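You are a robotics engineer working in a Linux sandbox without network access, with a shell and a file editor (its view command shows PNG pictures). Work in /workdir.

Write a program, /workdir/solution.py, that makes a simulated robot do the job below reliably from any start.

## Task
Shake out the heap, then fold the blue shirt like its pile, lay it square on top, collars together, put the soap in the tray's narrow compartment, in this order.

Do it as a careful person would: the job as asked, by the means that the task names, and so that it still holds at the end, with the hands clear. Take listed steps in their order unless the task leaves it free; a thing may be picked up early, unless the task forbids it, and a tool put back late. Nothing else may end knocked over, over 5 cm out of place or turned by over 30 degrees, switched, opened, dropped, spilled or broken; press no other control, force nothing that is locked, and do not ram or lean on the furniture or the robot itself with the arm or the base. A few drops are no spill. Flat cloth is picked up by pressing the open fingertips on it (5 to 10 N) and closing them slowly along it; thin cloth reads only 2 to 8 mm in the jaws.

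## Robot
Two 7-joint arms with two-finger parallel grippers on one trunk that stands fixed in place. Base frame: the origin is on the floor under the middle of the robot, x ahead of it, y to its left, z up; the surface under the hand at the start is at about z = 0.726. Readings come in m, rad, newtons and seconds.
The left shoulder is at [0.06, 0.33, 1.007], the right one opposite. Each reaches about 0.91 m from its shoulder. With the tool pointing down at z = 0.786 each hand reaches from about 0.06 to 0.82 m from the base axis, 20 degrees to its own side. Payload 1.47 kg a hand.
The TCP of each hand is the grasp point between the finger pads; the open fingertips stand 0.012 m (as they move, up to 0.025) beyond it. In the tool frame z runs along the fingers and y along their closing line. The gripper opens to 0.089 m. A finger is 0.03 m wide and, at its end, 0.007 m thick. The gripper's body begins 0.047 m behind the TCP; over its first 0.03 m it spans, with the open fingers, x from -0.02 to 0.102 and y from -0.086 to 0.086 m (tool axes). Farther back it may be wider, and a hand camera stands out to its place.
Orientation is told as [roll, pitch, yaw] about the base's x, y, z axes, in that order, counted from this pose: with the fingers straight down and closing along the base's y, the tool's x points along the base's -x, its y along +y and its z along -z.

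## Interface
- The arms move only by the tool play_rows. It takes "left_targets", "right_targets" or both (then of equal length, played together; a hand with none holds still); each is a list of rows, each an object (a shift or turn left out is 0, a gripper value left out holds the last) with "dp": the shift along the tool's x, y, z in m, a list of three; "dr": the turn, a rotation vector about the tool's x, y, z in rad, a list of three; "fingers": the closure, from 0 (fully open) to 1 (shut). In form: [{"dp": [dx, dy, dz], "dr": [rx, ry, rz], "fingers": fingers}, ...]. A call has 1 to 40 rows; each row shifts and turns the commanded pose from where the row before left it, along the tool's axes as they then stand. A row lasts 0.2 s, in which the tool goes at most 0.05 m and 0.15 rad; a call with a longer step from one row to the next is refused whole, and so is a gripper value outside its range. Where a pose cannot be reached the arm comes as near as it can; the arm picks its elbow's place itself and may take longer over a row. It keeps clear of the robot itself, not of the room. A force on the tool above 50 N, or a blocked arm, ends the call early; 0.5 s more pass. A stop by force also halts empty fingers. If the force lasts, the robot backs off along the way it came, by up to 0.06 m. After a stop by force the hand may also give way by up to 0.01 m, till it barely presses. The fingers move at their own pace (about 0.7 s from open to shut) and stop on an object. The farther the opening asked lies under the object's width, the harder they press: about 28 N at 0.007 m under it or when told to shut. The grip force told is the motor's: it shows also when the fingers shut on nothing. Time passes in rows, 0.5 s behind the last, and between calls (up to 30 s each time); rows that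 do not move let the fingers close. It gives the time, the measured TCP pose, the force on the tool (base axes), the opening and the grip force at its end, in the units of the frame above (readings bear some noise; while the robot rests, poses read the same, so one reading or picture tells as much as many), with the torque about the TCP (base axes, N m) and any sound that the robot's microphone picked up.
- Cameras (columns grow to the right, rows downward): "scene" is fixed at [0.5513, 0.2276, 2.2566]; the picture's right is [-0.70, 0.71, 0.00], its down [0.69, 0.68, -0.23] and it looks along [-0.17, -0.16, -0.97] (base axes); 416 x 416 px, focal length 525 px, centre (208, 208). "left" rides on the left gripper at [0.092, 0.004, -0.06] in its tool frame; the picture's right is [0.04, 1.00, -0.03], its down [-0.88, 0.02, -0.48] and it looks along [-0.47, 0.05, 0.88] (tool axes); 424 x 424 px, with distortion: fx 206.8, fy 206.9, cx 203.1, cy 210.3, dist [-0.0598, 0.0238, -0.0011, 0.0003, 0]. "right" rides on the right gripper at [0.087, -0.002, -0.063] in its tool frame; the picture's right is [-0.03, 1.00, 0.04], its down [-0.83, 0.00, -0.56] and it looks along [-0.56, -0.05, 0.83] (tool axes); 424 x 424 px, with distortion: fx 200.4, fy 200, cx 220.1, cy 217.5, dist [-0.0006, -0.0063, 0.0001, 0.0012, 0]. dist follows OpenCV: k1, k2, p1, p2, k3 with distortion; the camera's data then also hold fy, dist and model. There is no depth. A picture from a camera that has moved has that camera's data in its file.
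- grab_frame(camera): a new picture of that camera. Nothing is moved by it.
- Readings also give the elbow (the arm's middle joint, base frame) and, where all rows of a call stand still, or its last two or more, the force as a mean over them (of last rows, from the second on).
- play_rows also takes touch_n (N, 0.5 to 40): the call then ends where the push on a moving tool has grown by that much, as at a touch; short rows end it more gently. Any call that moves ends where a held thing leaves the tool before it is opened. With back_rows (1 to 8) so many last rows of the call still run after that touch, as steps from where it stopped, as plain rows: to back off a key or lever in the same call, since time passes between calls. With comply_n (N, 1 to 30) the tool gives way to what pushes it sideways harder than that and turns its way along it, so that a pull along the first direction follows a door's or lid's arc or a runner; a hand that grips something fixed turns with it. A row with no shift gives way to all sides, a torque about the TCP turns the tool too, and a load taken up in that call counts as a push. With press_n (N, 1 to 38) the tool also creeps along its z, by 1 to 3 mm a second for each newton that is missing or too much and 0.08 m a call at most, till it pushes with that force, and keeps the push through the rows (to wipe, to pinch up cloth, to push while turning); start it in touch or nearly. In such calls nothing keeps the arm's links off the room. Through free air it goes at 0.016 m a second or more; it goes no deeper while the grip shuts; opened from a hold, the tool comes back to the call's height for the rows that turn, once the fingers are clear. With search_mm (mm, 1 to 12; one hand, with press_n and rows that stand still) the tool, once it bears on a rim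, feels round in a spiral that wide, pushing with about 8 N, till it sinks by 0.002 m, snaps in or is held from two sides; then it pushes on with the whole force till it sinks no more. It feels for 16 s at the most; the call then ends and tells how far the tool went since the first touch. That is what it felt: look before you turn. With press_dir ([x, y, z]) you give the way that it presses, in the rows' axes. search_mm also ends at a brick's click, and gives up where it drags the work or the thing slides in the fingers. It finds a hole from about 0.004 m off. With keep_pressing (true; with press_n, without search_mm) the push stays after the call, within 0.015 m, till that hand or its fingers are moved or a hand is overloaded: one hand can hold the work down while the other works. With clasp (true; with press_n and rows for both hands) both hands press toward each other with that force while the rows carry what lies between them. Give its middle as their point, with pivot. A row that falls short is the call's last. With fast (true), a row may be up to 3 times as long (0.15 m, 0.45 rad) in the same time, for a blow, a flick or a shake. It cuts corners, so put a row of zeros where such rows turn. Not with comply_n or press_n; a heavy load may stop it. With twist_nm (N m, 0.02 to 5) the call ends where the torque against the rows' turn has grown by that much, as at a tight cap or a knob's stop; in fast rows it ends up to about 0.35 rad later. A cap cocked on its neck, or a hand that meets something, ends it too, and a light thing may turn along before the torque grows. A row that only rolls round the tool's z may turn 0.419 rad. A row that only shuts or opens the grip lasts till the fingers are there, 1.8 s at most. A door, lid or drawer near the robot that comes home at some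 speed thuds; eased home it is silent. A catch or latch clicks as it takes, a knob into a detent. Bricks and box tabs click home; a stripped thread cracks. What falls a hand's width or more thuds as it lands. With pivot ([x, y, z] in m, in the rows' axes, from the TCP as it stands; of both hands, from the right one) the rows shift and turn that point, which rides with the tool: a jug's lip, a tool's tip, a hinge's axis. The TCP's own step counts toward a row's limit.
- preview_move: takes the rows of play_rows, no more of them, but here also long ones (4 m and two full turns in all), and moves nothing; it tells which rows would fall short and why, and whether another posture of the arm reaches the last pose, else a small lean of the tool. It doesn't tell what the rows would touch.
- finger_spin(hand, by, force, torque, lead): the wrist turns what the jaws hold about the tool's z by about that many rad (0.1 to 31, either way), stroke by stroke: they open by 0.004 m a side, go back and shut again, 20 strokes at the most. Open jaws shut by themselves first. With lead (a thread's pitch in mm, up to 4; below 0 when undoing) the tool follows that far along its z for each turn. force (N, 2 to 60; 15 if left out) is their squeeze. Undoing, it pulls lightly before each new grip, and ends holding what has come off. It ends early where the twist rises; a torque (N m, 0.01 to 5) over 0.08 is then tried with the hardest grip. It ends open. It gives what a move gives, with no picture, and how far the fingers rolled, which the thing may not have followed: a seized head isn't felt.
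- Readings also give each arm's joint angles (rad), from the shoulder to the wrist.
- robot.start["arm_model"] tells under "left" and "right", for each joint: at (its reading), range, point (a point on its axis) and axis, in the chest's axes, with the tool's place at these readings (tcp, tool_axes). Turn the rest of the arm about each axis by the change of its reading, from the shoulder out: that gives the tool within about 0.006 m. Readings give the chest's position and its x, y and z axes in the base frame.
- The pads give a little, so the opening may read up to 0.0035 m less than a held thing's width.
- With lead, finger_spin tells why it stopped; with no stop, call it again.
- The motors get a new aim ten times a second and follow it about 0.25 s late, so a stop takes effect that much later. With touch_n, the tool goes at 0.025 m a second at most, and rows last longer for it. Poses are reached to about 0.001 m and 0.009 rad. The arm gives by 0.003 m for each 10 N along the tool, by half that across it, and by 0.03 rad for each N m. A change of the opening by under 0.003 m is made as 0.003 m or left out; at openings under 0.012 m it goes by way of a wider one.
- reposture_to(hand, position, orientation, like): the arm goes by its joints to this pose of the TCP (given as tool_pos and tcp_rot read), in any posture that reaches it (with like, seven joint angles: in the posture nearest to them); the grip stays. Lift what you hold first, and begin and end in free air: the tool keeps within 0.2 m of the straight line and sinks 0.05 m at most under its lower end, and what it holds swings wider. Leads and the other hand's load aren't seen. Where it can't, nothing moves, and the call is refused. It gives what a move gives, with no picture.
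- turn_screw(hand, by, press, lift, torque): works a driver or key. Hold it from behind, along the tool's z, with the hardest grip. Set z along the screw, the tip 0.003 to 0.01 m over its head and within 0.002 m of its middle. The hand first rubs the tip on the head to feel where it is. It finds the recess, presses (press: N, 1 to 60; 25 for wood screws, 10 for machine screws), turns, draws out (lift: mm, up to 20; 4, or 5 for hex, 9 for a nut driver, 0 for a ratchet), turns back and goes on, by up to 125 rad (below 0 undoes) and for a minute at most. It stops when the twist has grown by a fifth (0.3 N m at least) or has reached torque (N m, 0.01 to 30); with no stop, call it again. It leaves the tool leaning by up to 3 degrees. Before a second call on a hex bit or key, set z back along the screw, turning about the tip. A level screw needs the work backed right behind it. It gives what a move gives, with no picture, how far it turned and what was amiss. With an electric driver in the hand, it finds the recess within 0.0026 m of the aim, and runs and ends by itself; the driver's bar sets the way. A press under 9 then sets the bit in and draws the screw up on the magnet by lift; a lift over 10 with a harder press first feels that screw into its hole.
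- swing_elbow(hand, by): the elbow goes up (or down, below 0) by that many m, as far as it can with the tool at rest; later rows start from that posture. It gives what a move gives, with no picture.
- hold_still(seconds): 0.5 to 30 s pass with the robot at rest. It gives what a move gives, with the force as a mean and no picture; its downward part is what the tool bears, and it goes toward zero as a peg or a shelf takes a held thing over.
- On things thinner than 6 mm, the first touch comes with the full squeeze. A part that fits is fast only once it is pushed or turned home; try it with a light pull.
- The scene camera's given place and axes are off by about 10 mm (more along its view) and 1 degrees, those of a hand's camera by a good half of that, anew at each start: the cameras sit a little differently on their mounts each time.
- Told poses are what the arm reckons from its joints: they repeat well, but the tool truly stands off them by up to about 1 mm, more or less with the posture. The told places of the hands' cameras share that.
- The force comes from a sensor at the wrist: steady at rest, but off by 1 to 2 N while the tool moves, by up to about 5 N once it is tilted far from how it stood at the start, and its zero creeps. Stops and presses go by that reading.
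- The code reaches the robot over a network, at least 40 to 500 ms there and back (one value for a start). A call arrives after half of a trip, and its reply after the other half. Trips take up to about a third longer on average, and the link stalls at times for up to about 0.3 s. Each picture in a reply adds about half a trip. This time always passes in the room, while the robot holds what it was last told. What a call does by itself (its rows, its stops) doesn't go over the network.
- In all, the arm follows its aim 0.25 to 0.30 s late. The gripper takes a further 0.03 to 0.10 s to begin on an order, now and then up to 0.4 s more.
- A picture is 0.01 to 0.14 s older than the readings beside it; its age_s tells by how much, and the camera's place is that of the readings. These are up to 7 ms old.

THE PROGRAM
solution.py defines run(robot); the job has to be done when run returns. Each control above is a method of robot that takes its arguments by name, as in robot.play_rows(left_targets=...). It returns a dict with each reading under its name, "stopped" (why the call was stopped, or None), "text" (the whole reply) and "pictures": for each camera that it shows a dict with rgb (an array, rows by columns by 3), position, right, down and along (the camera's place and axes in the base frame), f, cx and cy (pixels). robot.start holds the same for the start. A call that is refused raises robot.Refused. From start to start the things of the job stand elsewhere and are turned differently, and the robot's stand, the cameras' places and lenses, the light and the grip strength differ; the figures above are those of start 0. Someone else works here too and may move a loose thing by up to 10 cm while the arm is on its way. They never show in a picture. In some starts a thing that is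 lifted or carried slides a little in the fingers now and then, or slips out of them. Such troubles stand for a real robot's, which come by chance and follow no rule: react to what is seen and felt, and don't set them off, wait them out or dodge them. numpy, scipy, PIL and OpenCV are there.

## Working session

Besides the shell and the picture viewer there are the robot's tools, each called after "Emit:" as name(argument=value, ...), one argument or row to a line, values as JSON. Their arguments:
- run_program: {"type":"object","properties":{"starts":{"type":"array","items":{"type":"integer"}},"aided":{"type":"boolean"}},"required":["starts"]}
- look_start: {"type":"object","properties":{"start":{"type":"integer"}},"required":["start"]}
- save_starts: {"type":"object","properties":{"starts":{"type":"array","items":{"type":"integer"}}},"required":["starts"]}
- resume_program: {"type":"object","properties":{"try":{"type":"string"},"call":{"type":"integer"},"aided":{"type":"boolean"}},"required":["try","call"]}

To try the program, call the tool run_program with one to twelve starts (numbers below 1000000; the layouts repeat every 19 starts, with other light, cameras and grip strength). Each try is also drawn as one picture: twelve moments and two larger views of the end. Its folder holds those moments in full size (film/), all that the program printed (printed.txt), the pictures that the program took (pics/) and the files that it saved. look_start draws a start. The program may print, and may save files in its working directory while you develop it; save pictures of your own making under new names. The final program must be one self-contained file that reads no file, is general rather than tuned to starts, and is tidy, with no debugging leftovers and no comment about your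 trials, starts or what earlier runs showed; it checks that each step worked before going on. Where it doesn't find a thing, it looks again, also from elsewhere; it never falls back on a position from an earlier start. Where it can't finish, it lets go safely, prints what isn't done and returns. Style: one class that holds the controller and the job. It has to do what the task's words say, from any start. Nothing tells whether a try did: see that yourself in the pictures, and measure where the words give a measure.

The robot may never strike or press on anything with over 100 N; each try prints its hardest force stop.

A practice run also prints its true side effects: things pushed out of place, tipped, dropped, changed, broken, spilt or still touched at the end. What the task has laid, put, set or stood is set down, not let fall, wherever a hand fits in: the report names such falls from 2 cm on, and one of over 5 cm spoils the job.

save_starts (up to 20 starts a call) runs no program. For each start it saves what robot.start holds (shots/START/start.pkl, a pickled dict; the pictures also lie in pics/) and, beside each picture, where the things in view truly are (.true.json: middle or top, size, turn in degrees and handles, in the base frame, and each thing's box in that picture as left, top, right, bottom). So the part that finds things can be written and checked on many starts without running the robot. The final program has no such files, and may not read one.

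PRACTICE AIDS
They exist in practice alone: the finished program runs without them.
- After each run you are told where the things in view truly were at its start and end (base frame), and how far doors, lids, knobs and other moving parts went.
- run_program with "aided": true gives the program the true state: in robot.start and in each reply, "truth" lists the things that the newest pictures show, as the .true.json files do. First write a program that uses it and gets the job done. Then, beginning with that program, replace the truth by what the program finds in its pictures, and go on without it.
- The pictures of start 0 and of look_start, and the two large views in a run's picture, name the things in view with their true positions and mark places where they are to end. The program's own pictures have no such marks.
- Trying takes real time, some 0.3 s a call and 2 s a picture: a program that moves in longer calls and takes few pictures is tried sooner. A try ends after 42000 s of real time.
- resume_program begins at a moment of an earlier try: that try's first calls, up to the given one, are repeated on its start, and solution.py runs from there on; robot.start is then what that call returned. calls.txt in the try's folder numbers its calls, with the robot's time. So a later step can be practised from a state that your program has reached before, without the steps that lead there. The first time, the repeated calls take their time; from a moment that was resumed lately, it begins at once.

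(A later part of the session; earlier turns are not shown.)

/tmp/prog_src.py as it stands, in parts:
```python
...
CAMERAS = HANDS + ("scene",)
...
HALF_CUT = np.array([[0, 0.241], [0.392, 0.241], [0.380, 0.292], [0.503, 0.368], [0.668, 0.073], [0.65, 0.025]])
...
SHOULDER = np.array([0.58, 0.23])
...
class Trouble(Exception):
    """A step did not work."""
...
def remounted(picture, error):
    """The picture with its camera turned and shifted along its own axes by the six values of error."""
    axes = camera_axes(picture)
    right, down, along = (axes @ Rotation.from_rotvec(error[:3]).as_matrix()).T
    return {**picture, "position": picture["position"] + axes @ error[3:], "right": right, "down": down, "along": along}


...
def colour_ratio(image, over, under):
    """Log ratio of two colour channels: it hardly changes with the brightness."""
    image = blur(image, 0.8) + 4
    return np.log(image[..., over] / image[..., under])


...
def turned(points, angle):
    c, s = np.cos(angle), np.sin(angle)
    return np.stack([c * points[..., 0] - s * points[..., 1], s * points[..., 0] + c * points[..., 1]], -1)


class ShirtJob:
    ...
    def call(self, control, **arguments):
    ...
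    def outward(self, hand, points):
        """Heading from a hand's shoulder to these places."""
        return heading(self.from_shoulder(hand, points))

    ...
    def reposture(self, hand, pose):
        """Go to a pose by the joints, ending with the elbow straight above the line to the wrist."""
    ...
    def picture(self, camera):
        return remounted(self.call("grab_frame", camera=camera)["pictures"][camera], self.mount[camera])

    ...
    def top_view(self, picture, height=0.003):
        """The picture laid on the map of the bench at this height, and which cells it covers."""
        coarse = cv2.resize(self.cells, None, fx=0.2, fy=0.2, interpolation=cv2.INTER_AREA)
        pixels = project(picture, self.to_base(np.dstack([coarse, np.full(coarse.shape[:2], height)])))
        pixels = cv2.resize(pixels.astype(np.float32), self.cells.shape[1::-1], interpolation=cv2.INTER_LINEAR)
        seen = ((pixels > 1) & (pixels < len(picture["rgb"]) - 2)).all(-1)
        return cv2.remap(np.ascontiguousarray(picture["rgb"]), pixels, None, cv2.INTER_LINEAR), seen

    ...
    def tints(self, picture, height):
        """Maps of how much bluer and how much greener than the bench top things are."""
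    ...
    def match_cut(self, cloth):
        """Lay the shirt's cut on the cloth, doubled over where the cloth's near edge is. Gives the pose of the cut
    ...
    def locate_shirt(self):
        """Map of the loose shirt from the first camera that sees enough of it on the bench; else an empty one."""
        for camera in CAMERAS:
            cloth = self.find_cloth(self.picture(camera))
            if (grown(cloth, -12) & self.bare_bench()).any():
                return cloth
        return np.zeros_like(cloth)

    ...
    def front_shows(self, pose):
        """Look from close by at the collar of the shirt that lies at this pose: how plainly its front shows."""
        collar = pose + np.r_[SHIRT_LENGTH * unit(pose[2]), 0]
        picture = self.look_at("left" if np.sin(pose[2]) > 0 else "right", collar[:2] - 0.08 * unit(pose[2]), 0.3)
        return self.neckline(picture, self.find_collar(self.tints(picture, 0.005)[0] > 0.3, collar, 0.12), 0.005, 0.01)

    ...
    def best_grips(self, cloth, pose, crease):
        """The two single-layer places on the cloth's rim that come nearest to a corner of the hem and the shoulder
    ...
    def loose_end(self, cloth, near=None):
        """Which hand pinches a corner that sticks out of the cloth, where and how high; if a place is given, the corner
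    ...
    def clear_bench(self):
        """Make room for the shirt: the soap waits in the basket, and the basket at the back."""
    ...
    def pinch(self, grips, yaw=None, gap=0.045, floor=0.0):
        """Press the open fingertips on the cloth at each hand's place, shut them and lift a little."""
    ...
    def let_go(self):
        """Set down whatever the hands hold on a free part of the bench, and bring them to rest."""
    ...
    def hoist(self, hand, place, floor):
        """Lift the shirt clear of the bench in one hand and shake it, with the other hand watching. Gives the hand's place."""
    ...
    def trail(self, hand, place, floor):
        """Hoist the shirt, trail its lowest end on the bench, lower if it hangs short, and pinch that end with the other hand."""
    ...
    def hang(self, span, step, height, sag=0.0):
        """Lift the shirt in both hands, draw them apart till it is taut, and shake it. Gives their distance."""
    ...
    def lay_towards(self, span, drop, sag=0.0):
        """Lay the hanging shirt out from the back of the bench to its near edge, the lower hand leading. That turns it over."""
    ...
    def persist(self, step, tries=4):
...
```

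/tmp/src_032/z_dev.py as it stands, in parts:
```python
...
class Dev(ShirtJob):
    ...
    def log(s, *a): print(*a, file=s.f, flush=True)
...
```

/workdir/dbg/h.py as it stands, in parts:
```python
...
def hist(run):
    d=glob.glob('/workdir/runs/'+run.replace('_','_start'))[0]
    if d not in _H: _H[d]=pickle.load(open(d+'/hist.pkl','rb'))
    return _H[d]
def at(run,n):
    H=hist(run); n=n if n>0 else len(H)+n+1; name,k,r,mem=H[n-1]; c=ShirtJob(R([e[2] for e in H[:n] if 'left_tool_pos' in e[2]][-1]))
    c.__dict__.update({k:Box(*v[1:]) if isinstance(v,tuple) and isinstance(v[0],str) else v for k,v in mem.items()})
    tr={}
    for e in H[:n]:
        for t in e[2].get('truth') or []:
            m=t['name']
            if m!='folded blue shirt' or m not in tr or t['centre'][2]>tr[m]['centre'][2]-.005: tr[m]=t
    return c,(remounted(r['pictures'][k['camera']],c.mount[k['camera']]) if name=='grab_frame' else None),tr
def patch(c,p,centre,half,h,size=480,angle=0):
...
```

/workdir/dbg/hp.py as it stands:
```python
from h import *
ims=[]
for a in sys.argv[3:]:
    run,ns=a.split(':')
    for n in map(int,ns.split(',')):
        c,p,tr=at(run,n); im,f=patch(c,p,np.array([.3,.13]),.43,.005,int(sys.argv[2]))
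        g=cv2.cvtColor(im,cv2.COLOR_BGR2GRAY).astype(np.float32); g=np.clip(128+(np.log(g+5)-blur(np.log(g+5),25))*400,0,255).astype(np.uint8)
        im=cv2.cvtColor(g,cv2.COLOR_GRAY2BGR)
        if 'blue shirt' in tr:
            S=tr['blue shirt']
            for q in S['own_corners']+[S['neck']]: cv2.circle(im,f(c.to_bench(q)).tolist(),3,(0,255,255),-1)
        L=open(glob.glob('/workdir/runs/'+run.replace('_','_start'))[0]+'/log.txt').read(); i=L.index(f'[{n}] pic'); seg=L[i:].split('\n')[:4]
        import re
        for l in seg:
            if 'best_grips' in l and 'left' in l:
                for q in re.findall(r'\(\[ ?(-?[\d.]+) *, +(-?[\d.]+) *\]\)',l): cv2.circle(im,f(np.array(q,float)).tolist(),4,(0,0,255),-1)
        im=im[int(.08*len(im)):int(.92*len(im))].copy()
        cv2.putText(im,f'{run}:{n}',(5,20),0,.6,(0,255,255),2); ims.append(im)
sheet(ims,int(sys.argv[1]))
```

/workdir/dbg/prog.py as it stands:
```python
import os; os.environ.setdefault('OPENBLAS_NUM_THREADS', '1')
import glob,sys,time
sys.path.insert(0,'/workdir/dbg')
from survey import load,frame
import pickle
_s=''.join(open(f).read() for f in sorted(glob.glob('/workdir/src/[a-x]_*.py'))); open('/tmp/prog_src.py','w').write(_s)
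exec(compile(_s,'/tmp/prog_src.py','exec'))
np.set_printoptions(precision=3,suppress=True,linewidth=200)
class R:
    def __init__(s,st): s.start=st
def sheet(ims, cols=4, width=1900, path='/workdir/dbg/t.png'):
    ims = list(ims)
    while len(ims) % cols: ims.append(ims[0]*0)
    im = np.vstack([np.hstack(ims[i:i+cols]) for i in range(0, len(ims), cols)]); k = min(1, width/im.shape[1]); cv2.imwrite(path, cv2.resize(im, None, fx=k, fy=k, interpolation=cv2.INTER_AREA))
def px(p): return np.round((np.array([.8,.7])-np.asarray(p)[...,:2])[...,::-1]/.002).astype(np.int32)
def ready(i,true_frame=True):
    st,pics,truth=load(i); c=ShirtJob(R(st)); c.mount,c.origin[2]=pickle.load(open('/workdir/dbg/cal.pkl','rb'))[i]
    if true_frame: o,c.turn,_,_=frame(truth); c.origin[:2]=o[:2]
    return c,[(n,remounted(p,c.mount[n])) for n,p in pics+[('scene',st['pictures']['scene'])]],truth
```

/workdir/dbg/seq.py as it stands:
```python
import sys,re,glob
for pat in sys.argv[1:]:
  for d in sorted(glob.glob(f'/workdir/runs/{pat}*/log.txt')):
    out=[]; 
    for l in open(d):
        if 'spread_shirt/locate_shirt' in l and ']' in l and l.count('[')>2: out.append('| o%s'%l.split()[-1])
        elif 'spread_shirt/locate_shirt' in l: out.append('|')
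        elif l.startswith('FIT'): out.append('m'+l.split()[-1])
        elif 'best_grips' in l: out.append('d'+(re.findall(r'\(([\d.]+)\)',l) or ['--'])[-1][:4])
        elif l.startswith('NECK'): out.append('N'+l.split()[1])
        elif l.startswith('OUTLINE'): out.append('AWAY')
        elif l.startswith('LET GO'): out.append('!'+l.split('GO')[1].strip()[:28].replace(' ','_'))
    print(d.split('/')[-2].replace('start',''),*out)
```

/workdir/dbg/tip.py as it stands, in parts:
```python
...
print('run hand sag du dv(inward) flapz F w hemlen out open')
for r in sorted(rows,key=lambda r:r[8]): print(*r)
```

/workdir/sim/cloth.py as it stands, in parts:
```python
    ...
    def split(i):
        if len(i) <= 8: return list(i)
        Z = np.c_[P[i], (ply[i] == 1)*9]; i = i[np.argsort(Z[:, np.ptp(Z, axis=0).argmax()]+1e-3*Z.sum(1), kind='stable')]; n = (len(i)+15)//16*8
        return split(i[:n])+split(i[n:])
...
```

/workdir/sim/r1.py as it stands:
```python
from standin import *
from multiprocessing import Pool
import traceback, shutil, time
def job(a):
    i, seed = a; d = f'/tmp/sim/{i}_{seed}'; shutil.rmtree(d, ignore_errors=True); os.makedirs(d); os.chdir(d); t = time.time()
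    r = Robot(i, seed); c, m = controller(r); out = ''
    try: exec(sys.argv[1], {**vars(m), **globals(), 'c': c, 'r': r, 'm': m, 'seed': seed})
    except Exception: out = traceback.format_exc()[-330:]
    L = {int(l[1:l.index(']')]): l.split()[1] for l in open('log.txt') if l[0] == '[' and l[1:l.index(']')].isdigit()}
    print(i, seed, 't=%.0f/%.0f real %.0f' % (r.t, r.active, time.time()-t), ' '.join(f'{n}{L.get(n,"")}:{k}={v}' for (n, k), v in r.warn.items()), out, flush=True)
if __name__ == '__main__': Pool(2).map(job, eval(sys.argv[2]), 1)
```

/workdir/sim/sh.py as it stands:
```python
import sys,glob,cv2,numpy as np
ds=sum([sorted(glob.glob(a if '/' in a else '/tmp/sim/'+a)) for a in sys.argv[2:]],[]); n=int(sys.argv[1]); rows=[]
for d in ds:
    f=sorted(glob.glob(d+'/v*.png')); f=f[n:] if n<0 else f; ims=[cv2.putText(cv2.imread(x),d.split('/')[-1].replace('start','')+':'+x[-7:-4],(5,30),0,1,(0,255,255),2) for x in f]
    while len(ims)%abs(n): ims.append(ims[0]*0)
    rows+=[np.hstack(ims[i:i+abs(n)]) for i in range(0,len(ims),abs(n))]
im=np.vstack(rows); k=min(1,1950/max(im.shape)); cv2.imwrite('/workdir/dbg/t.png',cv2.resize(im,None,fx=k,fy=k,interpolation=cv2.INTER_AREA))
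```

```bash
cd /workdir; cat > /tmp/e.py <<'E'
def experiment(c):
    c.limit = 30; c.persist(c.survey); c.clear_bench(); k = int(c.state['t']*10); pose = None
    for cycle in range(3):
        cloth = c.locate_shirt(); near = None; twist = 0.0
        if cycle:
            pose, crease, misfit = c.match_cut(cloth); far = -np.sign(np.sin(pose[2]))
            if (k + cycle) % 3: near, twist = pose[:2] + turned(HALF_CUT[3] * [1, far], pose[2]), 1.8 * far
            else: near = pose[:2] + turned(SHOULDER * [1, -far], pose[2])
            c.log('TWIST', twist)
        try:
            c.trail(*c.loose_end(cloth, near), twist); c.lay_towards(c.hang(0.48, 0.06, 0.65), 0.52)
            cloth = c.locate_shirt(); pose, crease, misfit = c.match_cut(cloth)
            grips, span, doubt = c.best_grips(cloth, pose, crease)
            if not grips or misfit > .55: continue
            sag = 0.07 if grips['left'][0] < grips['right'][0] else -0.07; c.log('SAG', sag)
            c.pinch(grips, floor=0.001)
            c.lay_towards(c.hang(span - 0.02, 0.03, 0.67, sag), 0.58, sag)
        except Trouble: c.let_go()
    cloth = c.locate_shirt(); c.best_grips(cloth, *c.match_cut(cloth)[:2])
E
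./ed <<'E'
rep('''        return remounted(self.call("grab_frame", camera=camera)["pictures"][camera], self.mount[camera])''','''        return {**remounted(self.call("grab_frame", camera=camera)["pictures"][camera], self.mount[camera]), "camera": camera}''')
rep('''        self.mount = {camera: np.zeros(6) for camera in CAMERAS}
''','''        self.mount, self.bench_blue = {camera: np.zeros(6) for camera in CAMERAS}, {}
''')
put('''    def tints(self, picture, height):
        """Maps of how much bluer and how much greener than the bench top things are. A camera's first picture
        tells how blue that top looks to it."""
        view, seen = self.top_view(picture, height)
        blue, green = colour_ratio(view, 2, 0), colour_ratio(view, 1, 0)
        u, v = self.cells[..., 0], self.cells[..., 1]
        bluest = self.bench_blue.get(picture["camera"], 0.05) + 0.2
        bench = seen & (u > 0) & (u < 0.75) & (np.abs(v) < 0.55) & (blue > -0.7) & (blue < bluest) & (view.max(-1) < 220)
        if not bench.any():
            raise Trouble("the bench is not in view")
        self.bench_blue.setdefault(picture["camera"], np.median(blue[bench]))
        return [(tint - np.median(tint[bench])) * seen for tint in (blue, green)]
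''')
rep("def hoist(self, hand, place, floor):","def hoist(self, hand, place, floor, twist=0.0):")
rep("dict(at=top, yaw=self.outward(hand, top))","dict(at=top, yaw=self.outward(hand, top) + twist)")
rep("def trail(self, hand, place, floor):","def trail(self, hand, place, floor, twist=0.0):")
rep("top = self.hoist(hand, place, floor)","top = self.hoist(hand, place, floor, twist)")
rep("dict(at=at, yaw=self.outward(hand, at))} for at in path","dict(at=at, yaw=self.outward(hand, at) + twist)} for at in path")
E
sed -i "s/(remounted(r\['pictures'\]\[k\['camera'\]\],c.mount\[k\['camera'\]\]) if/({**remounted(r['pictures'][k['camera']],c.mount[k['camera']]),'camera':k['camera']} if/" dbg/h.py
cd dbg; cat > w.py <<'E'
from h import *
import re
for run in ('032_175','032_170','032_181'):
    L=open(f"/workdir/runs/{run.replace('_','_start')}/log.txt").read()
    for m in re.finditer(r'FIT \[(.*?)\].*\n.*\n(?:.*reposture.*\n)*\[(\d+)\] pic (\w+) front_shows.*\n(NECK \S+)',L):
        c,p,_=at(run,int(m[2])); first=next(n for n,e in enumerate(hist(run),1) if e[0]=='grab_frame' and e[1]['camera']==m[3]); c0,p0,_=at(run,first); c0.tints(p0,0); c.bench_blue=c0.bench_blue
        c.look_at=lambda *a:p; print(run,m[2],m[3],m[4],round(c.front_shows(np.array(m[1].split(),float)),2))
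E
python3 w.py; cd ../sim;  python3 r1.py "c.cleared(); c.persist=lambda *a: None; c.clear_bench=lambda: None; m.experiment(c)" '[(0,0),(2,1),(4,0),(4,1),(5,2),(9,3)]'; grep -E "TWIST|LET|OOR" /tmp/sim/{0_0,2_1,4_0,4_1,5_2,9_3}/log.txt | cut -c1-200
```

```text
032_175 246 right NECK 0.00 0.65
032_175 263 right NECK 0.00 0.21
032_175 280 right NECK 0.00 0.66
032_175 296 right NECK 0.00 0.11
032_175 465 right NECK 0.00 0.15
032_170 156 right NECK 0.15 0.76
032_170 171 right NECK 0.02 0.15
032_170 186 right NECK 0.71 0.75
032_181 147 left NECK 0.14 0.17
032_181 164 left NECK 0.50 0.49
032_181 325 left NECK 0.18 0.16
032_181 342 left NECK 0.70 0.71
032_181 453 left NECK 0.14 0.15
032_181 470 left NECK 0.26 0.26
0 0 t=170/85 real 32  
2 1 t=239/107 real 43  
4 0 t=242/113 real 46  
4 1 t=280/123 real 50  
5 2 t=274/124 real 51  
9 3 t=207/95 real 38  
/tmp/sim/0_0/log.txt:TWIST 1.8
/tmp/sim/0_0/log.txt:TWIST 1.8
/tmp/sim/2_1/log.txt:TWIST 1.8
/tmp/sim/2_1/log.txt:TWIST 1.8
/tmp/sim/4_0/log.txt:TWIST 1.8
/tmp/sim/4_0/log.txt:TWIST -1.8
/tmp/sim/4_1/log.txt:TWIST 1.8
/tmp/sim/4_1/log.txt:TWIST 1.8
/tmp/sim/5_2/log.txt:TWIST 1.8
/tmp/sim/5_2/log.txt:TWIST 1.8
/tmp/sim/9_3/log.txt:TWIST -1.8
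/tmp/sim/9_3/log.txt:TWIST 1.8
```

Emit:
run_program(
  starts=[171,190,173,177,178,197,179,176,175,174,181,150],
  aided=true,
)

```text
start 171: the program ran to its end; ended at 398 s after 187 calls; force stops 0; side effects: shirt basket was pushed out of place; picture: runs/034_start171/film.png
truly, at the start (base frame, m): blue shirt middle [0.577, -0.004, 0.77], its own corners (two of the hem, then the upper outer ends) [[0.67, 0.004, 0.729], [0.567, -0.022, 0.728], [0.657, 0.121, 0.738], [0.646, -0.063, 0.727]], the middle of its top edge [0.468, 0.027, 0.73], 12% lying open; soap middle [0.46, 0.447, 0.739], turned -130.0 degrees; tray's narrow compartment top [0.403, -0.457, 0.73], turned -88.0 degrees; washing basket middle [0.681, 0.368, 0.772], turned 1.0 degrees
truly, at the end (base frame, m): blue shirt middle [0.532, 0.162, 0.733], its own corners (two of the hem, then the upper outer ends) [[0.732, -0.173, 0.728], [0.375, -0.177, 0.751], [0.465, 0.327, 0.745], [0.811, 0.331, 0.729]], the middle of its top edge [0.507, 0.458, 0.729], 80% lying open; soap middle [0.952, 0.412, 0.743], turned 0.0 degrees; tray's narrow compartment top [0.403, -0.457, 0.73], turned -88.0 degrees

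start 190: the program ran to its end; ended at 429 s after 200 calls; force stops 0; side effects: shirt basket was pushed out of place; picture: runs/034_start190/film.png
truly, at the start (base frame, m): blue shirt middle [0.577, -0.004, 0.77], its own corners (two of the hem, then the upper outer ends) [[0.67, 0.004, 0.729], [0.567, -0.022, 0.728], [0.657, 0.121, 0.738], [0.646, -0.063, 0.727]], the middle of its top edge [0.468, 0.027, 0.73], 12% lying open; soap middle [0.46, 0.447, 0.739], turned -130.0 degrees; tray's narrow compartment top [0.403, -0.457, 0.73], turned -88.0 degrees; washing basket middle [0.681, 0.368, 0.772], turned 1.0 degrees
truly, at the end (base frame, m): blue shirt middle [0.532, 0.137, 0.732], its own corners (two of the hem, then the upper outer ends) [[0.364, -0.212, 0.73], [0.67, -0.212, 0.728], [0.832, 0.311, 0.727], [0.453, 0.308, 0.735]], the middle of its top edge [0.518, 0.433, 0.742], 76% lying open; soap middle [0.953, 0.405, 0.743], turned -179.0 degrees; tray's narrow compartment top [0.403, -0.457, 0.73], turned -88.0 degrees

start 173: the program ran to its end; ended at 375 s after 188 calls; force stops 0; side effects: shirt basket hangs over the edge; picture: runs/034_start173/film.png
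truly, at the start (base frame, m): blue shirt middle [0.536, -0.031, 0.771], its own corners (two of the hem, then the upper outer ends) [[0.629, -0.021, 0.731], [0.526, -0.05, 0.729], [0.613, 0.095, 0.739], [0.605, -0.089, 0.728]], the middle of its top edge [0.426, -0.002, 0.732], 12% lying open; soap middle [0.358, 0.327, 0.74], turned -27.0 degrees; tray's narrow compartment top [0.394, -0.504, 0.732], turned -88.0 degrees
truly, at the end (base frame, m): blue shirt middle [0.482, 0.105, 0.734], its own corners (two of the hem, then the upper outer ends) [[0.341, -0.226, 0.763], [0.661, -0.251, 0.729], [0.786, 0.281, 0.729], [0.401, 0.273, 0.742]], the middle of its top edge [0.467, 0.384, 0.75], 76% lying open; soap middle [0.926, 0.387, 0.744], turned 1.0 degrees; tray's narrow compartment top [0.394, -0.504, 0.732], turned -88.0 degrees

start 177: the program ran to its end; ended at 400 s after 186 calls; force stops 0; side effects: shirt basket was pushed out of place; picture: runs/034_start177/film.png
truly, at the start (base frame, m): blue shirt middle [0.556, 0.061, 0.773], its own corners (two of the hem, then the upper outer ends) [[0.649, 0.058, 0.732], [0.543, 0.044, 0.73], [0.65, 0.176, 0.741], [0.617, -0.006, 0.73]], the middle of its top edge [0.451, 0.105, 0.733], 12% lying open; soap middle [0.441, 0.458, 0.742], turned 74.0 degrees; tray's narrow compartment top [0.33, -0.384, 0.733], turned -98.0 degrees
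truly, at the end (base frame, m): blue shirt middle [0.545, 0.203, 0.734], its own corners (two of the hem, then the upper outer ends) [[0.326, -0.13, 0.731], [0.712, -0.166, 0.73], [0.838, 0.313, 0.73], [0.469, 0.391, 0.743]], the middle of its top edge [0.55, 0.499, 0.733], 84% lying open; soap middle [0.971, 0.427, 0.746], turned 173.0 degrees; tray's narrow compartment top [0.33, -0.384, 0.733], turned -98.0 degrees

start 178: the program ran to its end; ended at 429 s after 195 calls; force stops 0; side effects: shirt basket was pushed out of place; picture: runs/034_start178/film.png
truly, at the start (base frame, m): blue shirt middle [0.572, -0.072, 0.775], its own corners (two of the hem, then the upper outer ends) [[0.666, -0.069, 0.735], [0.56, -0.089, 0.733], [0.659, 0.048, 0.743], [0.637, -0.135, 0.732]], the middle of its top edge [0.465, -0.034, 0.736], 12% lying open; soap middle [0.458, 0.304, 0.745], turned -36.0 degrees; tray's narrow compartment top [0.369, -0.515, 0.735], turned -96.0 degrees; folded blue shirt middle [0.611, -0.544, 0.765], turned -94.0 degrees; orange van tray middle [0.573, -0.536, 0.741], turned -96.0 degrees; folded blue shirt middle [0.628, -0.543, 0.744], turned -97.0 degrees
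truly, at the end (base frame, m): blue shirt middle [0.529, 0.064, 0.738], its own corners (two of the hem, then the upper outer ends) [[0.36, -0.28, 0.733], [0.653, -0.306, 0.733], [0.817, 0.205, 0.733], [0.461, 0.249, 0.738]], the middle of its top edge [0.533, 0.362, 0.733], 76% lying open; soap middle [0.954, 0.322, 0.749], turned -3.0 degrees; tray's narrow compartment top [0.369, -0.515, 0.735], turned -96.0 degrees

start 197: the program ran to its end; ended at 438 s after 194 calls; force stops 0; side effects: shirt basket was pushed out of place; picture: runs/034_start197/film.png
truly, at the start (base frame, m): blue shirt middle [0.572, -0.072, 0.775], its own corners (two of the hem, then the upper outer ends) [[0.666, -0.069, 0.735], [0.56, -0.089, 0.733], [0.659, 0.048, 0.743], [0.637, -0.135, 0.732]], the middle of its top edge [0.465, -0.034, 0.736], 12% lying open; soap middle [0.458, 0.304, 0.745], turned -36.0 degrees; tray's narrow compartment top [0.369, -0.515, 0.735], turned -96.0 degrees; washing basket middle [0.716, 0.327, 0.774], turned 19.0 degrees; orange van tray middle [0.573, -0.536, 0.741], turned -96.0 degrees; folded blue shirt middle [0.611, -0.544, 0.765], turned -94.0 degrees
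truly, at the end (base frame, m): blue shirt middle [0.533, 0.074, 0.737], its own corners (two of the hem, then the upper outer ends) [[0.684, -0.3, 0.733], [0.356, -0.253, 0.735], [0.477, 0.254, 0.746], [0.818, 0.228, 0.732]], the middle of its top edge [0.529, 0.366, 0.733], 78% lying open; soap middle [0.948, 0.312, 0.749], turned -3.0 degrees; tray's narrow compartment top [0.369, -0.515, 0.735], turned -96.0 degrees

start 179: the program ran to its end; ended at 430 s after 204 calls; force stops 0; side effects: shirt basket hangs over the edge; picture: runs/034_start179/film.png
truly, at the start (base frame, m): blue shirt middle [0.528, -0.054, 0.782], its own corners (two of the hem, then the upper outer ends) [[0.621, -0.048, 0.742], [0.517, -0.072, 0.74], [0.611, 0.069, 0.75], [0.595, -0.114, 0.739]], the middle of its top edge [0.419, -0.02, 0.743], 12% lying open; soap middle [0.417, 0.374, 0.751], turned 38.0 degrees; tray's narrow compartment top [0.342, -0.49, 0.742], turned -94.0 degrees; folded blue shirt middle [0.579, -0.511, 0.772], turned -93.0 degrees
truly, at the end (base frame, m): blue shirt middle [0.466, 0.114, 0.744], its own corners (two of the hem, then the upper outer ends) [[0.361, -0.211, 0.749], [0.597, -0.25, 0.74], [0.794, 0.266, 0.742], [0.4, 0.329, 0.751]], the middle of its top edge [0.461, 0.415, 0.74], 76% lying open; soap middle [0.932, 0.358, 0.755], turned -2.0 degrees; tray's narrow compartment top [0.342, -0.49, 0.742], turned -94.0 degrees

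start 176: the program ran to its end; ended at 447 s after 192 calls; force stops 0; side effects: shirt basket hangs over the edge; picture: runs/034_start176/film.png
truly, at the start (base frame, m): blue shirt middle [0.443, -0.12, 0.773], its own corners (two of the hem, then the upper outer ends) [[0.35, -0.122, 0.732], [0.455, -0.103, 0.731], [0.356, -0.24, 0.741], [0.379, -0.057, 0.73]], the middle of its top edge [0.55, -0.158, 0.733], 12% lying open; soap middle [0.338, 0.272, 0.743], turned 71.0 degrees; tray's narrow compartment top [0.255, -0.593, 0.733], turned -93.0 degrees; folded blue shirt middle [0.496, -0.611, 0.762], turned -92.0 degrees; folded blue shirt middle [0.513, -0.607, 0.742], turned -95.0 degrees; orange van tray middle [0.458, -0.605, 0.738], turned -93.0 degrees; washing basket middle [0.623, 0.207, 0.771], turned 11.0 degrees
truly, at the end (base frame, m): blue shirt middle [0.39, -0.105, 0.734], its own corners (two of the hem, then the upper outer ends) [[0.263, 0.237, 0.739], [0.576, 0.255, 0.739], [0.73, -0.281, 0.735], [0.316, -0.276, 0.736]], the middle of its top edge [0.369, -0.39, 0.732], 78% lying open; soap middle [0.891, 0.227, 0.747], turned 176.0 degrees; tray's narrow compartment top [0.255, -0.596, 0.733], turned -93.0 degrees

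start 175: the program ran to its end; ended at 400 s after 191 calls; force stops 0; side effects: shirt basket hangs over the edge; picture: runs/034_start175/film.png
truly, at the start (base frame, m): blue shirt middle [0.555, 0.065, 0.777], its own corners (two of the hem, then the upper outer ends) [[0.494, 0.027, 0.739], [0.606, 0.063, 0.745], [0.57, -0.03, 0.738], [0.515, 0.096, 0.738]], the middle of its top edge [0.679, -0.002, 0.745], 13% lying open; soap middle [0.422, 0.392, 0.749], turned -145.0 degrees; tray's narrow compartment top [0.502, -0.478, 0.741], turned -85.0 degrees
truly, at the end (base frame, m): blue shirt middle [0.562, 0.012, 0.742], its own corners (two of the hem, then the upper outer ends) [[0.703, 0.394, 0.74], [0.326, 0.327, 0.747], [0.501, -0.167, 0.754], [0.869, -0.131, 0.738]], the middle of its top edge [0.569, -0.277, 0.739], 78% lying open; soap middle [0.958, 0.443, 0.753], turned -175.0 degrees; tray's narrow compartment top [0.502, -0.478, 0.741], turned -85.0 degrees

start 174: the program ran to its end; ended at 405 s after 187 calls; force stops 0; side effects: shirt basket was pushed out of place; picture: runs/034_start174/film.png
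truly, at the start (base frame, m): blue shirt middle [0.514, 0.001, 0.783], its own corners (two of the hem, then the upper outer ends) [[0.455, -0.043, 0.741], [0.506, -0.009, 0.741], [0.473, -0.126, 0.752], [0.444, 0.075, 0.741]], the middle of its top edge [0.627, -0.021, 0.744], 12% lying open; soap middle [0.395, 0.294, 0.752], turned 25.0 degrees; tray's narrow compartment top [0.394, -0.463, 0.744], turned -94.0 degrees; folded blue shirt middle [0.617, -0.48, 0.773], turned -92.0 degrees; orange van tray middle [0.583, -0.474, 0.748], turned -94.0 degrees
truly, at the end (base frame, m): blue shirt middle [0.486, 0.051, 0.746], its own corners (two of the hem, then the upper outer ends) [[0.653, 0.424, 0.744], [0.304, 0.35, 0.783], [0.394, -0.139, 0.756], [0.826, -0.093, 0.741]], the middle of its top edge [0.483, -0.252, 0.744], 81% lying open; soap middle [0.918, 0.382, 0.756], turned 0.0 degrees; tray's narrow compartment top [0.394, -0.463, 0.744], turned -94.0 degrees

start 181: the program ran to its end; ended at 376 s after 183 calls; force stops 0; side effects: shirt basket was pushed out of place; picture: runs/034_start181/film.png
truly, at the start (base frame, m): blue shirt middle [0.528, -0.152, 0.781], its own corners (two of the hem, then the upper outer ends) [[0.44, -0.124, 0.739], [0.571, -0.115, 0.743], [0.553, -0.225, 0.738], [0.483, -0.058, 0.738]], the middle of its top edge [0.613, -0.263, 0.744], 12% lying open; soap middle [0.453, 0.197, 0.75], turned -128.0 degrees; tray's narrow compartment top [0.325, -0.591, 0.741], turned -98.0 degrees; folded blue shirt middle [0.559, -0.628, 0.77], turned -97.0 degrees
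truly, at the end (base frame, m): blue shirt middle [0.506, -0.122, 0.742], its own corners (two of the hem, then the upper outer ends) [[0.351, 0.243, 0.753], [0.722, 0.221, 0.74], [0.827, -0.321, 0.739], [0.413, -0.279, 0.751]], the middle of its top edge [0.463, -0.406, 0.749], 79% lying open; soap middle [0.946, 0.201, 0.754], turned -6.0 degrees; tray's narrow compartment top [0.325, -0.591, 0.741], turned -98.0 degrees

start 150: the program ran to its end; ended at 412 s after 187 calls; force stops 0; side effects: shirt basket hangs over the edge; picture: runs/034_start150/film.png
truly, at the start (base frame, m): blue shirt middle [0.595, -0.005, 0.765], its own corners (two of the hem, then the upper outer ends) [[0.687, 0.005, 0.724], [0.585, -0.024, 0.722], [0.671, 0.122, 0.733], [0.664, -0.062, 0.722]], the middle of its top edge [0.484, 0.023, 0.725], 12% lying open; soap middle [0.401, 0.412, 0.735], turned -56.0 degrees; tray's narrow compartment top [0.438, -0.48, 0.725], turned -85.0 degrees
truly, at the end (base frame, m): blue shirt middle [0.547, 0.148, 0.726], its own corners (two of the hem, then the upper outer ends) [[0.765, -0.204, 0.724], [0.37, -0.203, 0.728], [0.459, 0.321, 0.736], [0.835, 0.323, 0.74]], the middle of its top edge [0.527, 0.444, 0.723], 84% lying open; soap middle [0.966, 0.428, 0.739], turned 3.0 degrees; tray's narrow compartment top [0.438, -0.48, 0.725], turned -85.0 degrees
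```

```bash
cd /workdir; python3 dbg/seq.py 034; for d in runs/034_*; do echo $d $(grep TWIST $d/log.txt); done; cd dbg; sed -i 's/for r in sorted(rows,key=lambda r:r\[8\])/for r in rows/' tip.py; python3 tip.py 034; cd ..; python3 sim/sh.py 6 'runs/032_start181'
```

```text
034_150 m0.22 d0.05 m0.30 m0.22 d0.04 m0.30 m0.28 d0.04 m0.29 d0.05
034_171 m0.22 d0.06 m0.44 m0.32 d0.04 m0.28 m0.33 d0.05 m0.22 d0.02
034_173 m0.22 d0.04 m0.33 m0.26 d0.04 m0.32 m0.25 d0.05 m0.36 d0.06
034_174 m0.23 d0.03 m0.26 m0.30 d0.03 m0.25 m0.28 d0.06 m0.28 d0.05
034_175 m0.24 d0.07 m0.22 m0.35 d0.01 m0.29 m0.25 d0.06 m0.36 d0.02
034_176 m0.26 d0.09 m0.34 m0.28 d0.08 m0.33 m0.28 d0.16 m0.35 d0.03
034_177 m0.23 d0.03 m0.25 m0.24 d0.02 m0.24 m0.22 d0.02 m0.22 d0.04
034_178 !the_soap_is_not_in_the_jaws m0.23 d0.03 m0.38 m0.24 d0.05 m0.32 m0.23 d0.06 m0.35 d0.03
034_179 m0.24 d0.06 m0.43 m0.26 d0.04 m0.33 m0.25 d0.05 m0.29 d0.07
034_181 m0.32 d0.04 m0.49 m0.48 d0.16 m0.36 m0.27 d0.06 m0.36 d0.05
034_190 !the_soap_is_not_in_the_jaws m0.34 d0.20 m0.50 m0.26 d0.05 m0.36 m0.22 d0.05 m0.40 d0.09
034_197 !the_soap_is_not_in_the_jaws m0.23 d0.04 m0.43 m0.34 d0.04 m0.31 m0.25 d0.02 m0.36 d0.04
runs/034_start150 TWIST -1.8 TWIST 0.0
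runs/034_start171 TWIST -1.8 TWIST 0.0
runs/034_start173 TWIST -1.8 TWIST -1.8
runs/034_start174 TWIST 0.0 TWIST 1.8
runs/034_start175 TWIST 0.0 TWIST 1.8
runs/034_start176 TWIST 1.8 TWIST 1.8
runs/034_start177 TWIST -1.8 TWIST -1.8
runs/034_start178 TWIST -1.8 TWIST -1.8
runs/034_start179 TWIST -1.8 TWIST -1.8
runs/034_start181 TWIST 0.0 TWIST 1.8
runs/034_start190 TWIST -1.8 TWIST -1.8
runs/034_start197 TWIST 0.0 TWIST -1.8
run hand sag du dv(inward) flapz F w hemlen out open
034_150 r 0.07 1.6 2.4 1 6.5 4.0 33 5 0.78
034_150 r 0.07 3.6 1.6 1 7.0 4.4 36 5 0.79
034_150 r 0.07 0.2 0.0 0 7.4 3.6 39 3 0.84
034_171 r 0.07 2.4 1.8 1 6.4 3.9 28 4 0.75
034_171 r 0.07 0.6 1.8 1 7.6 3.7 39 0 0.85
034_171 r 0.07 -2.6 0.4 0 5.2 4.8 38 0 0.8
034_173 r 0.07 0.8 2.6 2 5.3 4.5 33 5 0.8
034_173 r 0.07 1.8 1.6 1 6.3 3.2 31 5 0.79
034_173 r 0.07 0.2 1.6 2 4.4 3.5 35 4 0.76
034_174 l 0.07 -0.2 2.6 0 7.1 3.9 36 5 0.83
034_174 l 0.07 0.6 0.2 1 8.4 3.7 40 0 0.85
034_174 l 0.07 0.8 0.4 1 4.5 3.9 35 7 0.81
034_175 l 0.07 3.2 0.4 1 7.1 4.8 42 0 0.85
034_175 l 0.07 1.8 2.0 0 9.5 4.0 36 4 0.83
034_175 l 0.07 -0.6 0.8 1 6.9 4.0 36 6 0.78
034_176 l 0.07 2.4 1.8 1 7.8 2.8 39 -5 0.83
034_176 l 0.07 1.0 0.8 1 7.0 4.6 34 4 0.79
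034_176 l 0.07 1.4 4.0 1 7.5 2.8 32 5 0.78
034_177 r 0.07 0.6 1.0 1 6.1 4.0 39 3 0.85
034_177 r 0.07 1.6 0.6 1 3.4 4.5 40 2 0.82
034_177 r 0.07 1.2 1.4 2 6.2 3.2 41 1 0.84
034_178 r 0.07 0.8 3.8 2 8.5 3.0 29 6 0.76
034_178 r 0.07 3.0 2.8 1 7.4 6.1 33 4 0.76
034_178 r 0.07 4.0 2.6 1 7.7 4.9 32 4 0.76
034_179 r 0.07 2.0 5.4 2 6.5 4.8 31 7 0.76
034_179 r 0.07 2.2 4.4 1 6.8 2.7 28 4 0.76
034_179 r 0.07 2.2 5.4 2 6.7 4.5 30 3 0.76
034_181 l 0.07 2.0 0.4 0 5.2 5.4 35 2 0.75
034_181 l 0.07 -1.0 2.4 2 7.6 3.7 35 4 0.79
034_190 r 0.07 -2.0 0.4 2 5.7 6.5 24 1 0.68
034_190 r 0.07 3.4 3.2 2 7.2 3.4 27 4 0.75
034_190 r 0.07 1.6 0.2 1 6.7 4.6 32 3 0.76
034_197 r 0.07 0.6 3.6 1 7.4 4.3 31 6 0.73
034_197 r 0.07 -1.0 1.2 0 7.1 4.1 39 4 0.81
034_197 r 0.07 1.6 1.0 1 7.0 3.5 35 3 0.78
```

View /workdir/dbg/t.png

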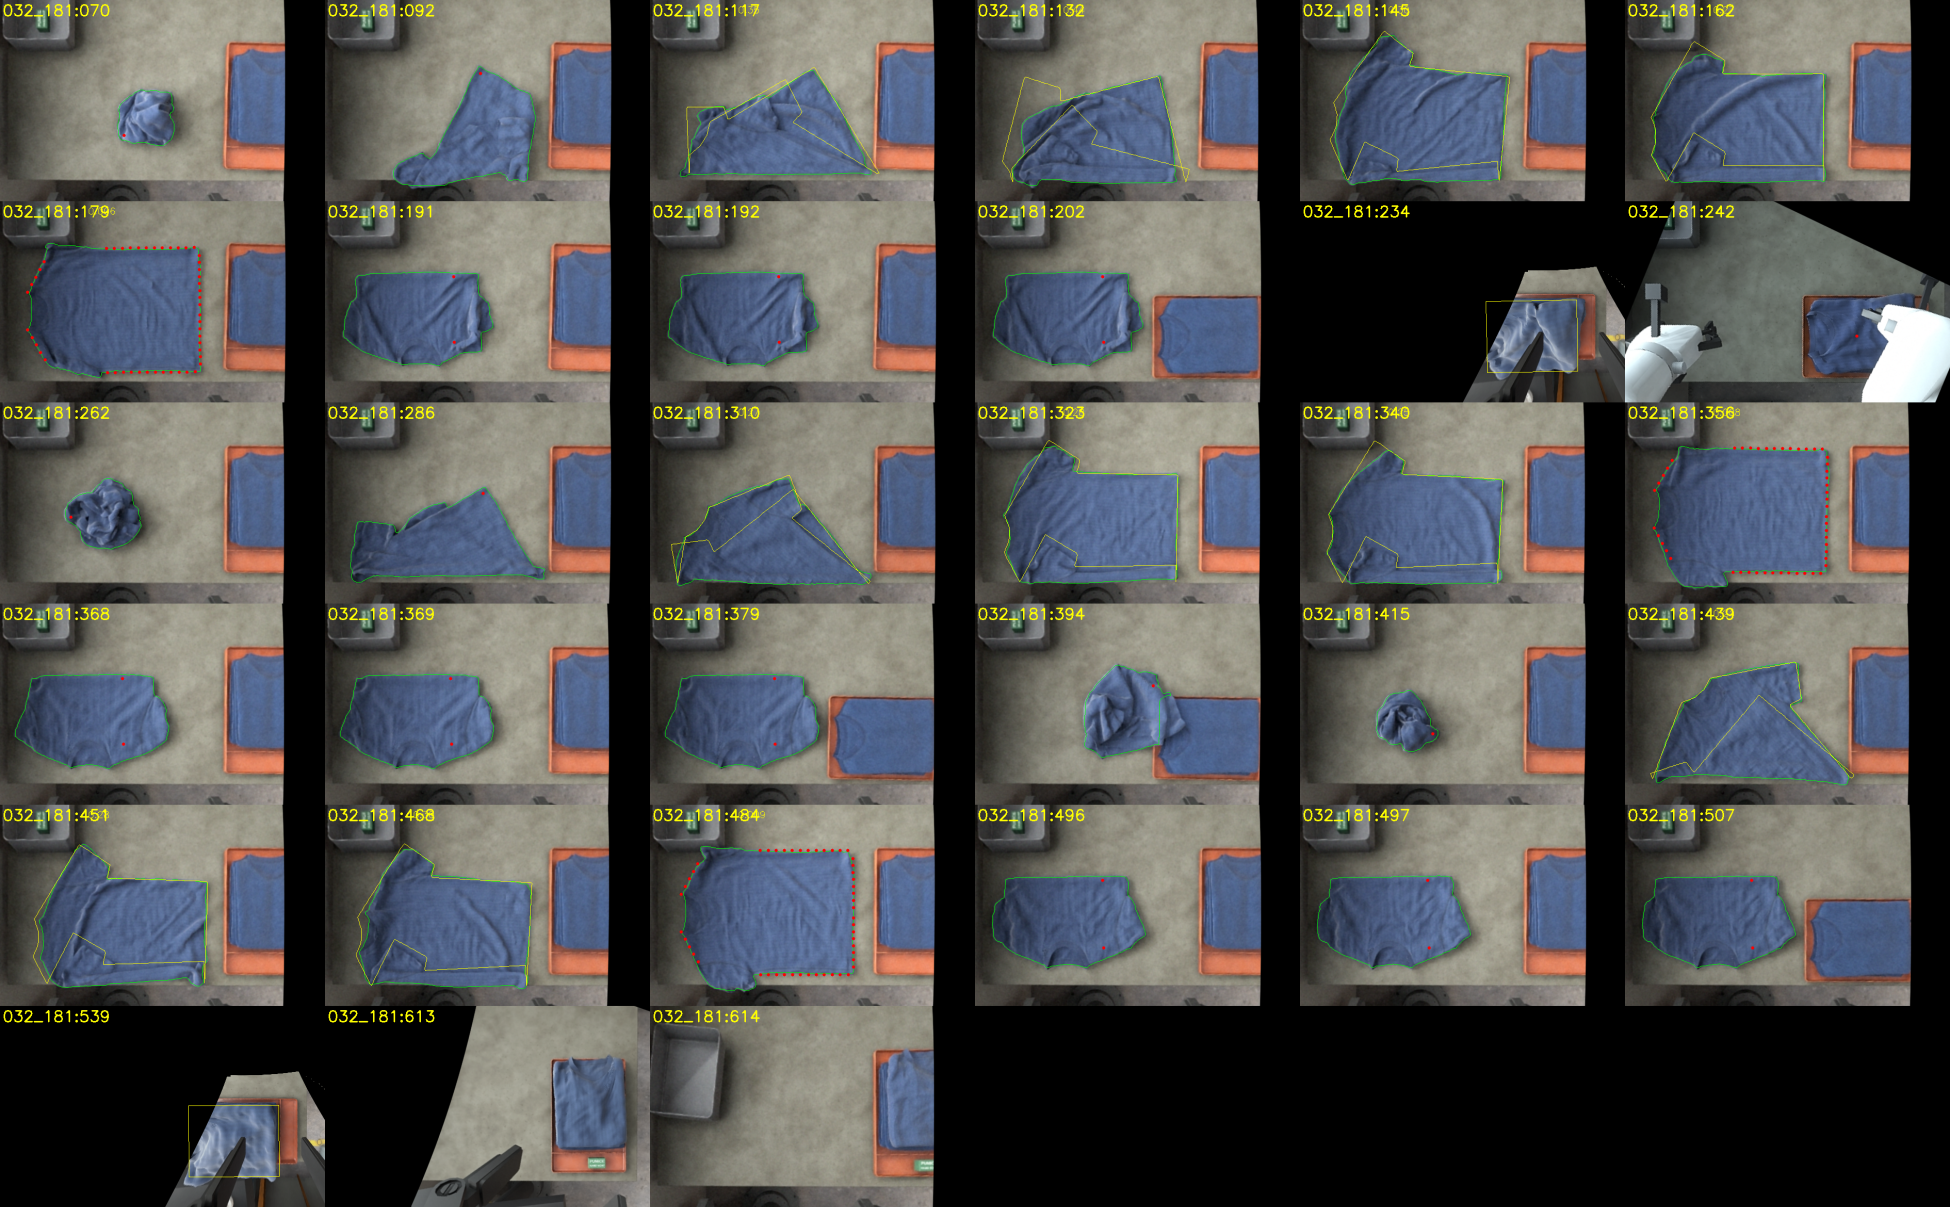

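```bash
cd /workdir/dbg; python3 - <<'E' > /tmp/args
import re
for s,k in ((150,2),(171,2),(174,1),(175,1),(181,1),(197,1),(173,2),(178,2),(190,2),(179,2)):
    L=open(f'/workdir/runs/034_start{s}/log.txt').read()
    ns=re.findall(r'\[(\d+)\] pic left experiment/locate_shirt.*\n(?:FIT|OUTLINE)',L)
    print(f'034_{s}:'+','.join(ns[2*k-1:2*k+2]))
E
python3 hp.py 6 320 $(cat /tmp/args); cd ..; ./lg 032_181 379 392 | cut -c1-220
```

```text
[379] pic left side_fold_line/locate_shirt
LINE [.155 .156] [.409 .158] -.014000000000000679
[382] fold_onto_pile/pinch 11s t=813.4 l:[.156 .156 .005] w=59.8 [.8 .7 2.8] r:[.409 .158 .004] w=59.8 [.4 -.5 .1]
[383] fold_onto_pile/pinch 20s t=815.0 l:[.157 .155 .003] w=59.8 [1.1 .2 3.3] r:[.41 .158 .] w=59.8 [-.6 -.6 2.8]
[384] fold_onto_pile/pinch 9s t=815.8 l:[.157 .155 .003] w=60.5 [1.2 . 4.9] r:[.41 .158 -.] w=60.5 [-1.6 -1. 5.6]
[385] fold_onto_pile/pinch 109s t=822.8 l:[.155 .156 .028] w=5.1 [.3 .4 -.2] r:[.409 .158 .026] w=7.1 [.4 -.6 .3]
[386] stack_shirt/fold_onto_pile 57s t=827.2 l:[.08 -.159 .572] w=5.1 [-.4 -1.1 -.9] r:[.078 -.416 .575] w=6.8 [-.6 .5 -.9]
[387] stack_shirt/fold_onto_pile 50s t=830.7 row 11 (right hand): the held thing left the tool; the commanded pose is now th l:[.349 -.133 .27] w=5.1 [-.2 .7 -.7] r:[.37 -.422 .267] w=.0 [. -.9 -.2]
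LET GO stopped in row 11 (right hand): the held thing left the tool; the commanded pose is now the measured one
[388] let_go/let_go 58s t=834.2 l:[.251 .141 .05] w=4.8 [-.1 .6 .4] r:[.2 -.26 .501] w=.0 [.2 -.4 -.2]
[389] let_go/let_go 39s t=836.2 row 1 (left hand): TOUCH l:[.25 .14 .025] w=4.8 [-.1 .5 3.3]
[390] let_go/let_go 23s t=837.5 l:[.249 .14 .025] w=34.3 [-.2 .9 1.8] r:[.199 -.26 .501] w=29.9 [.3 -.3 -.1]
[391] let_go/let_go 28s t=839.5 l:[.25 .141 .199] w=88.4 [.3 .3 -.2] r:[.2 -.26 .501] w=88.7 [.2 -.3 -.1]
```

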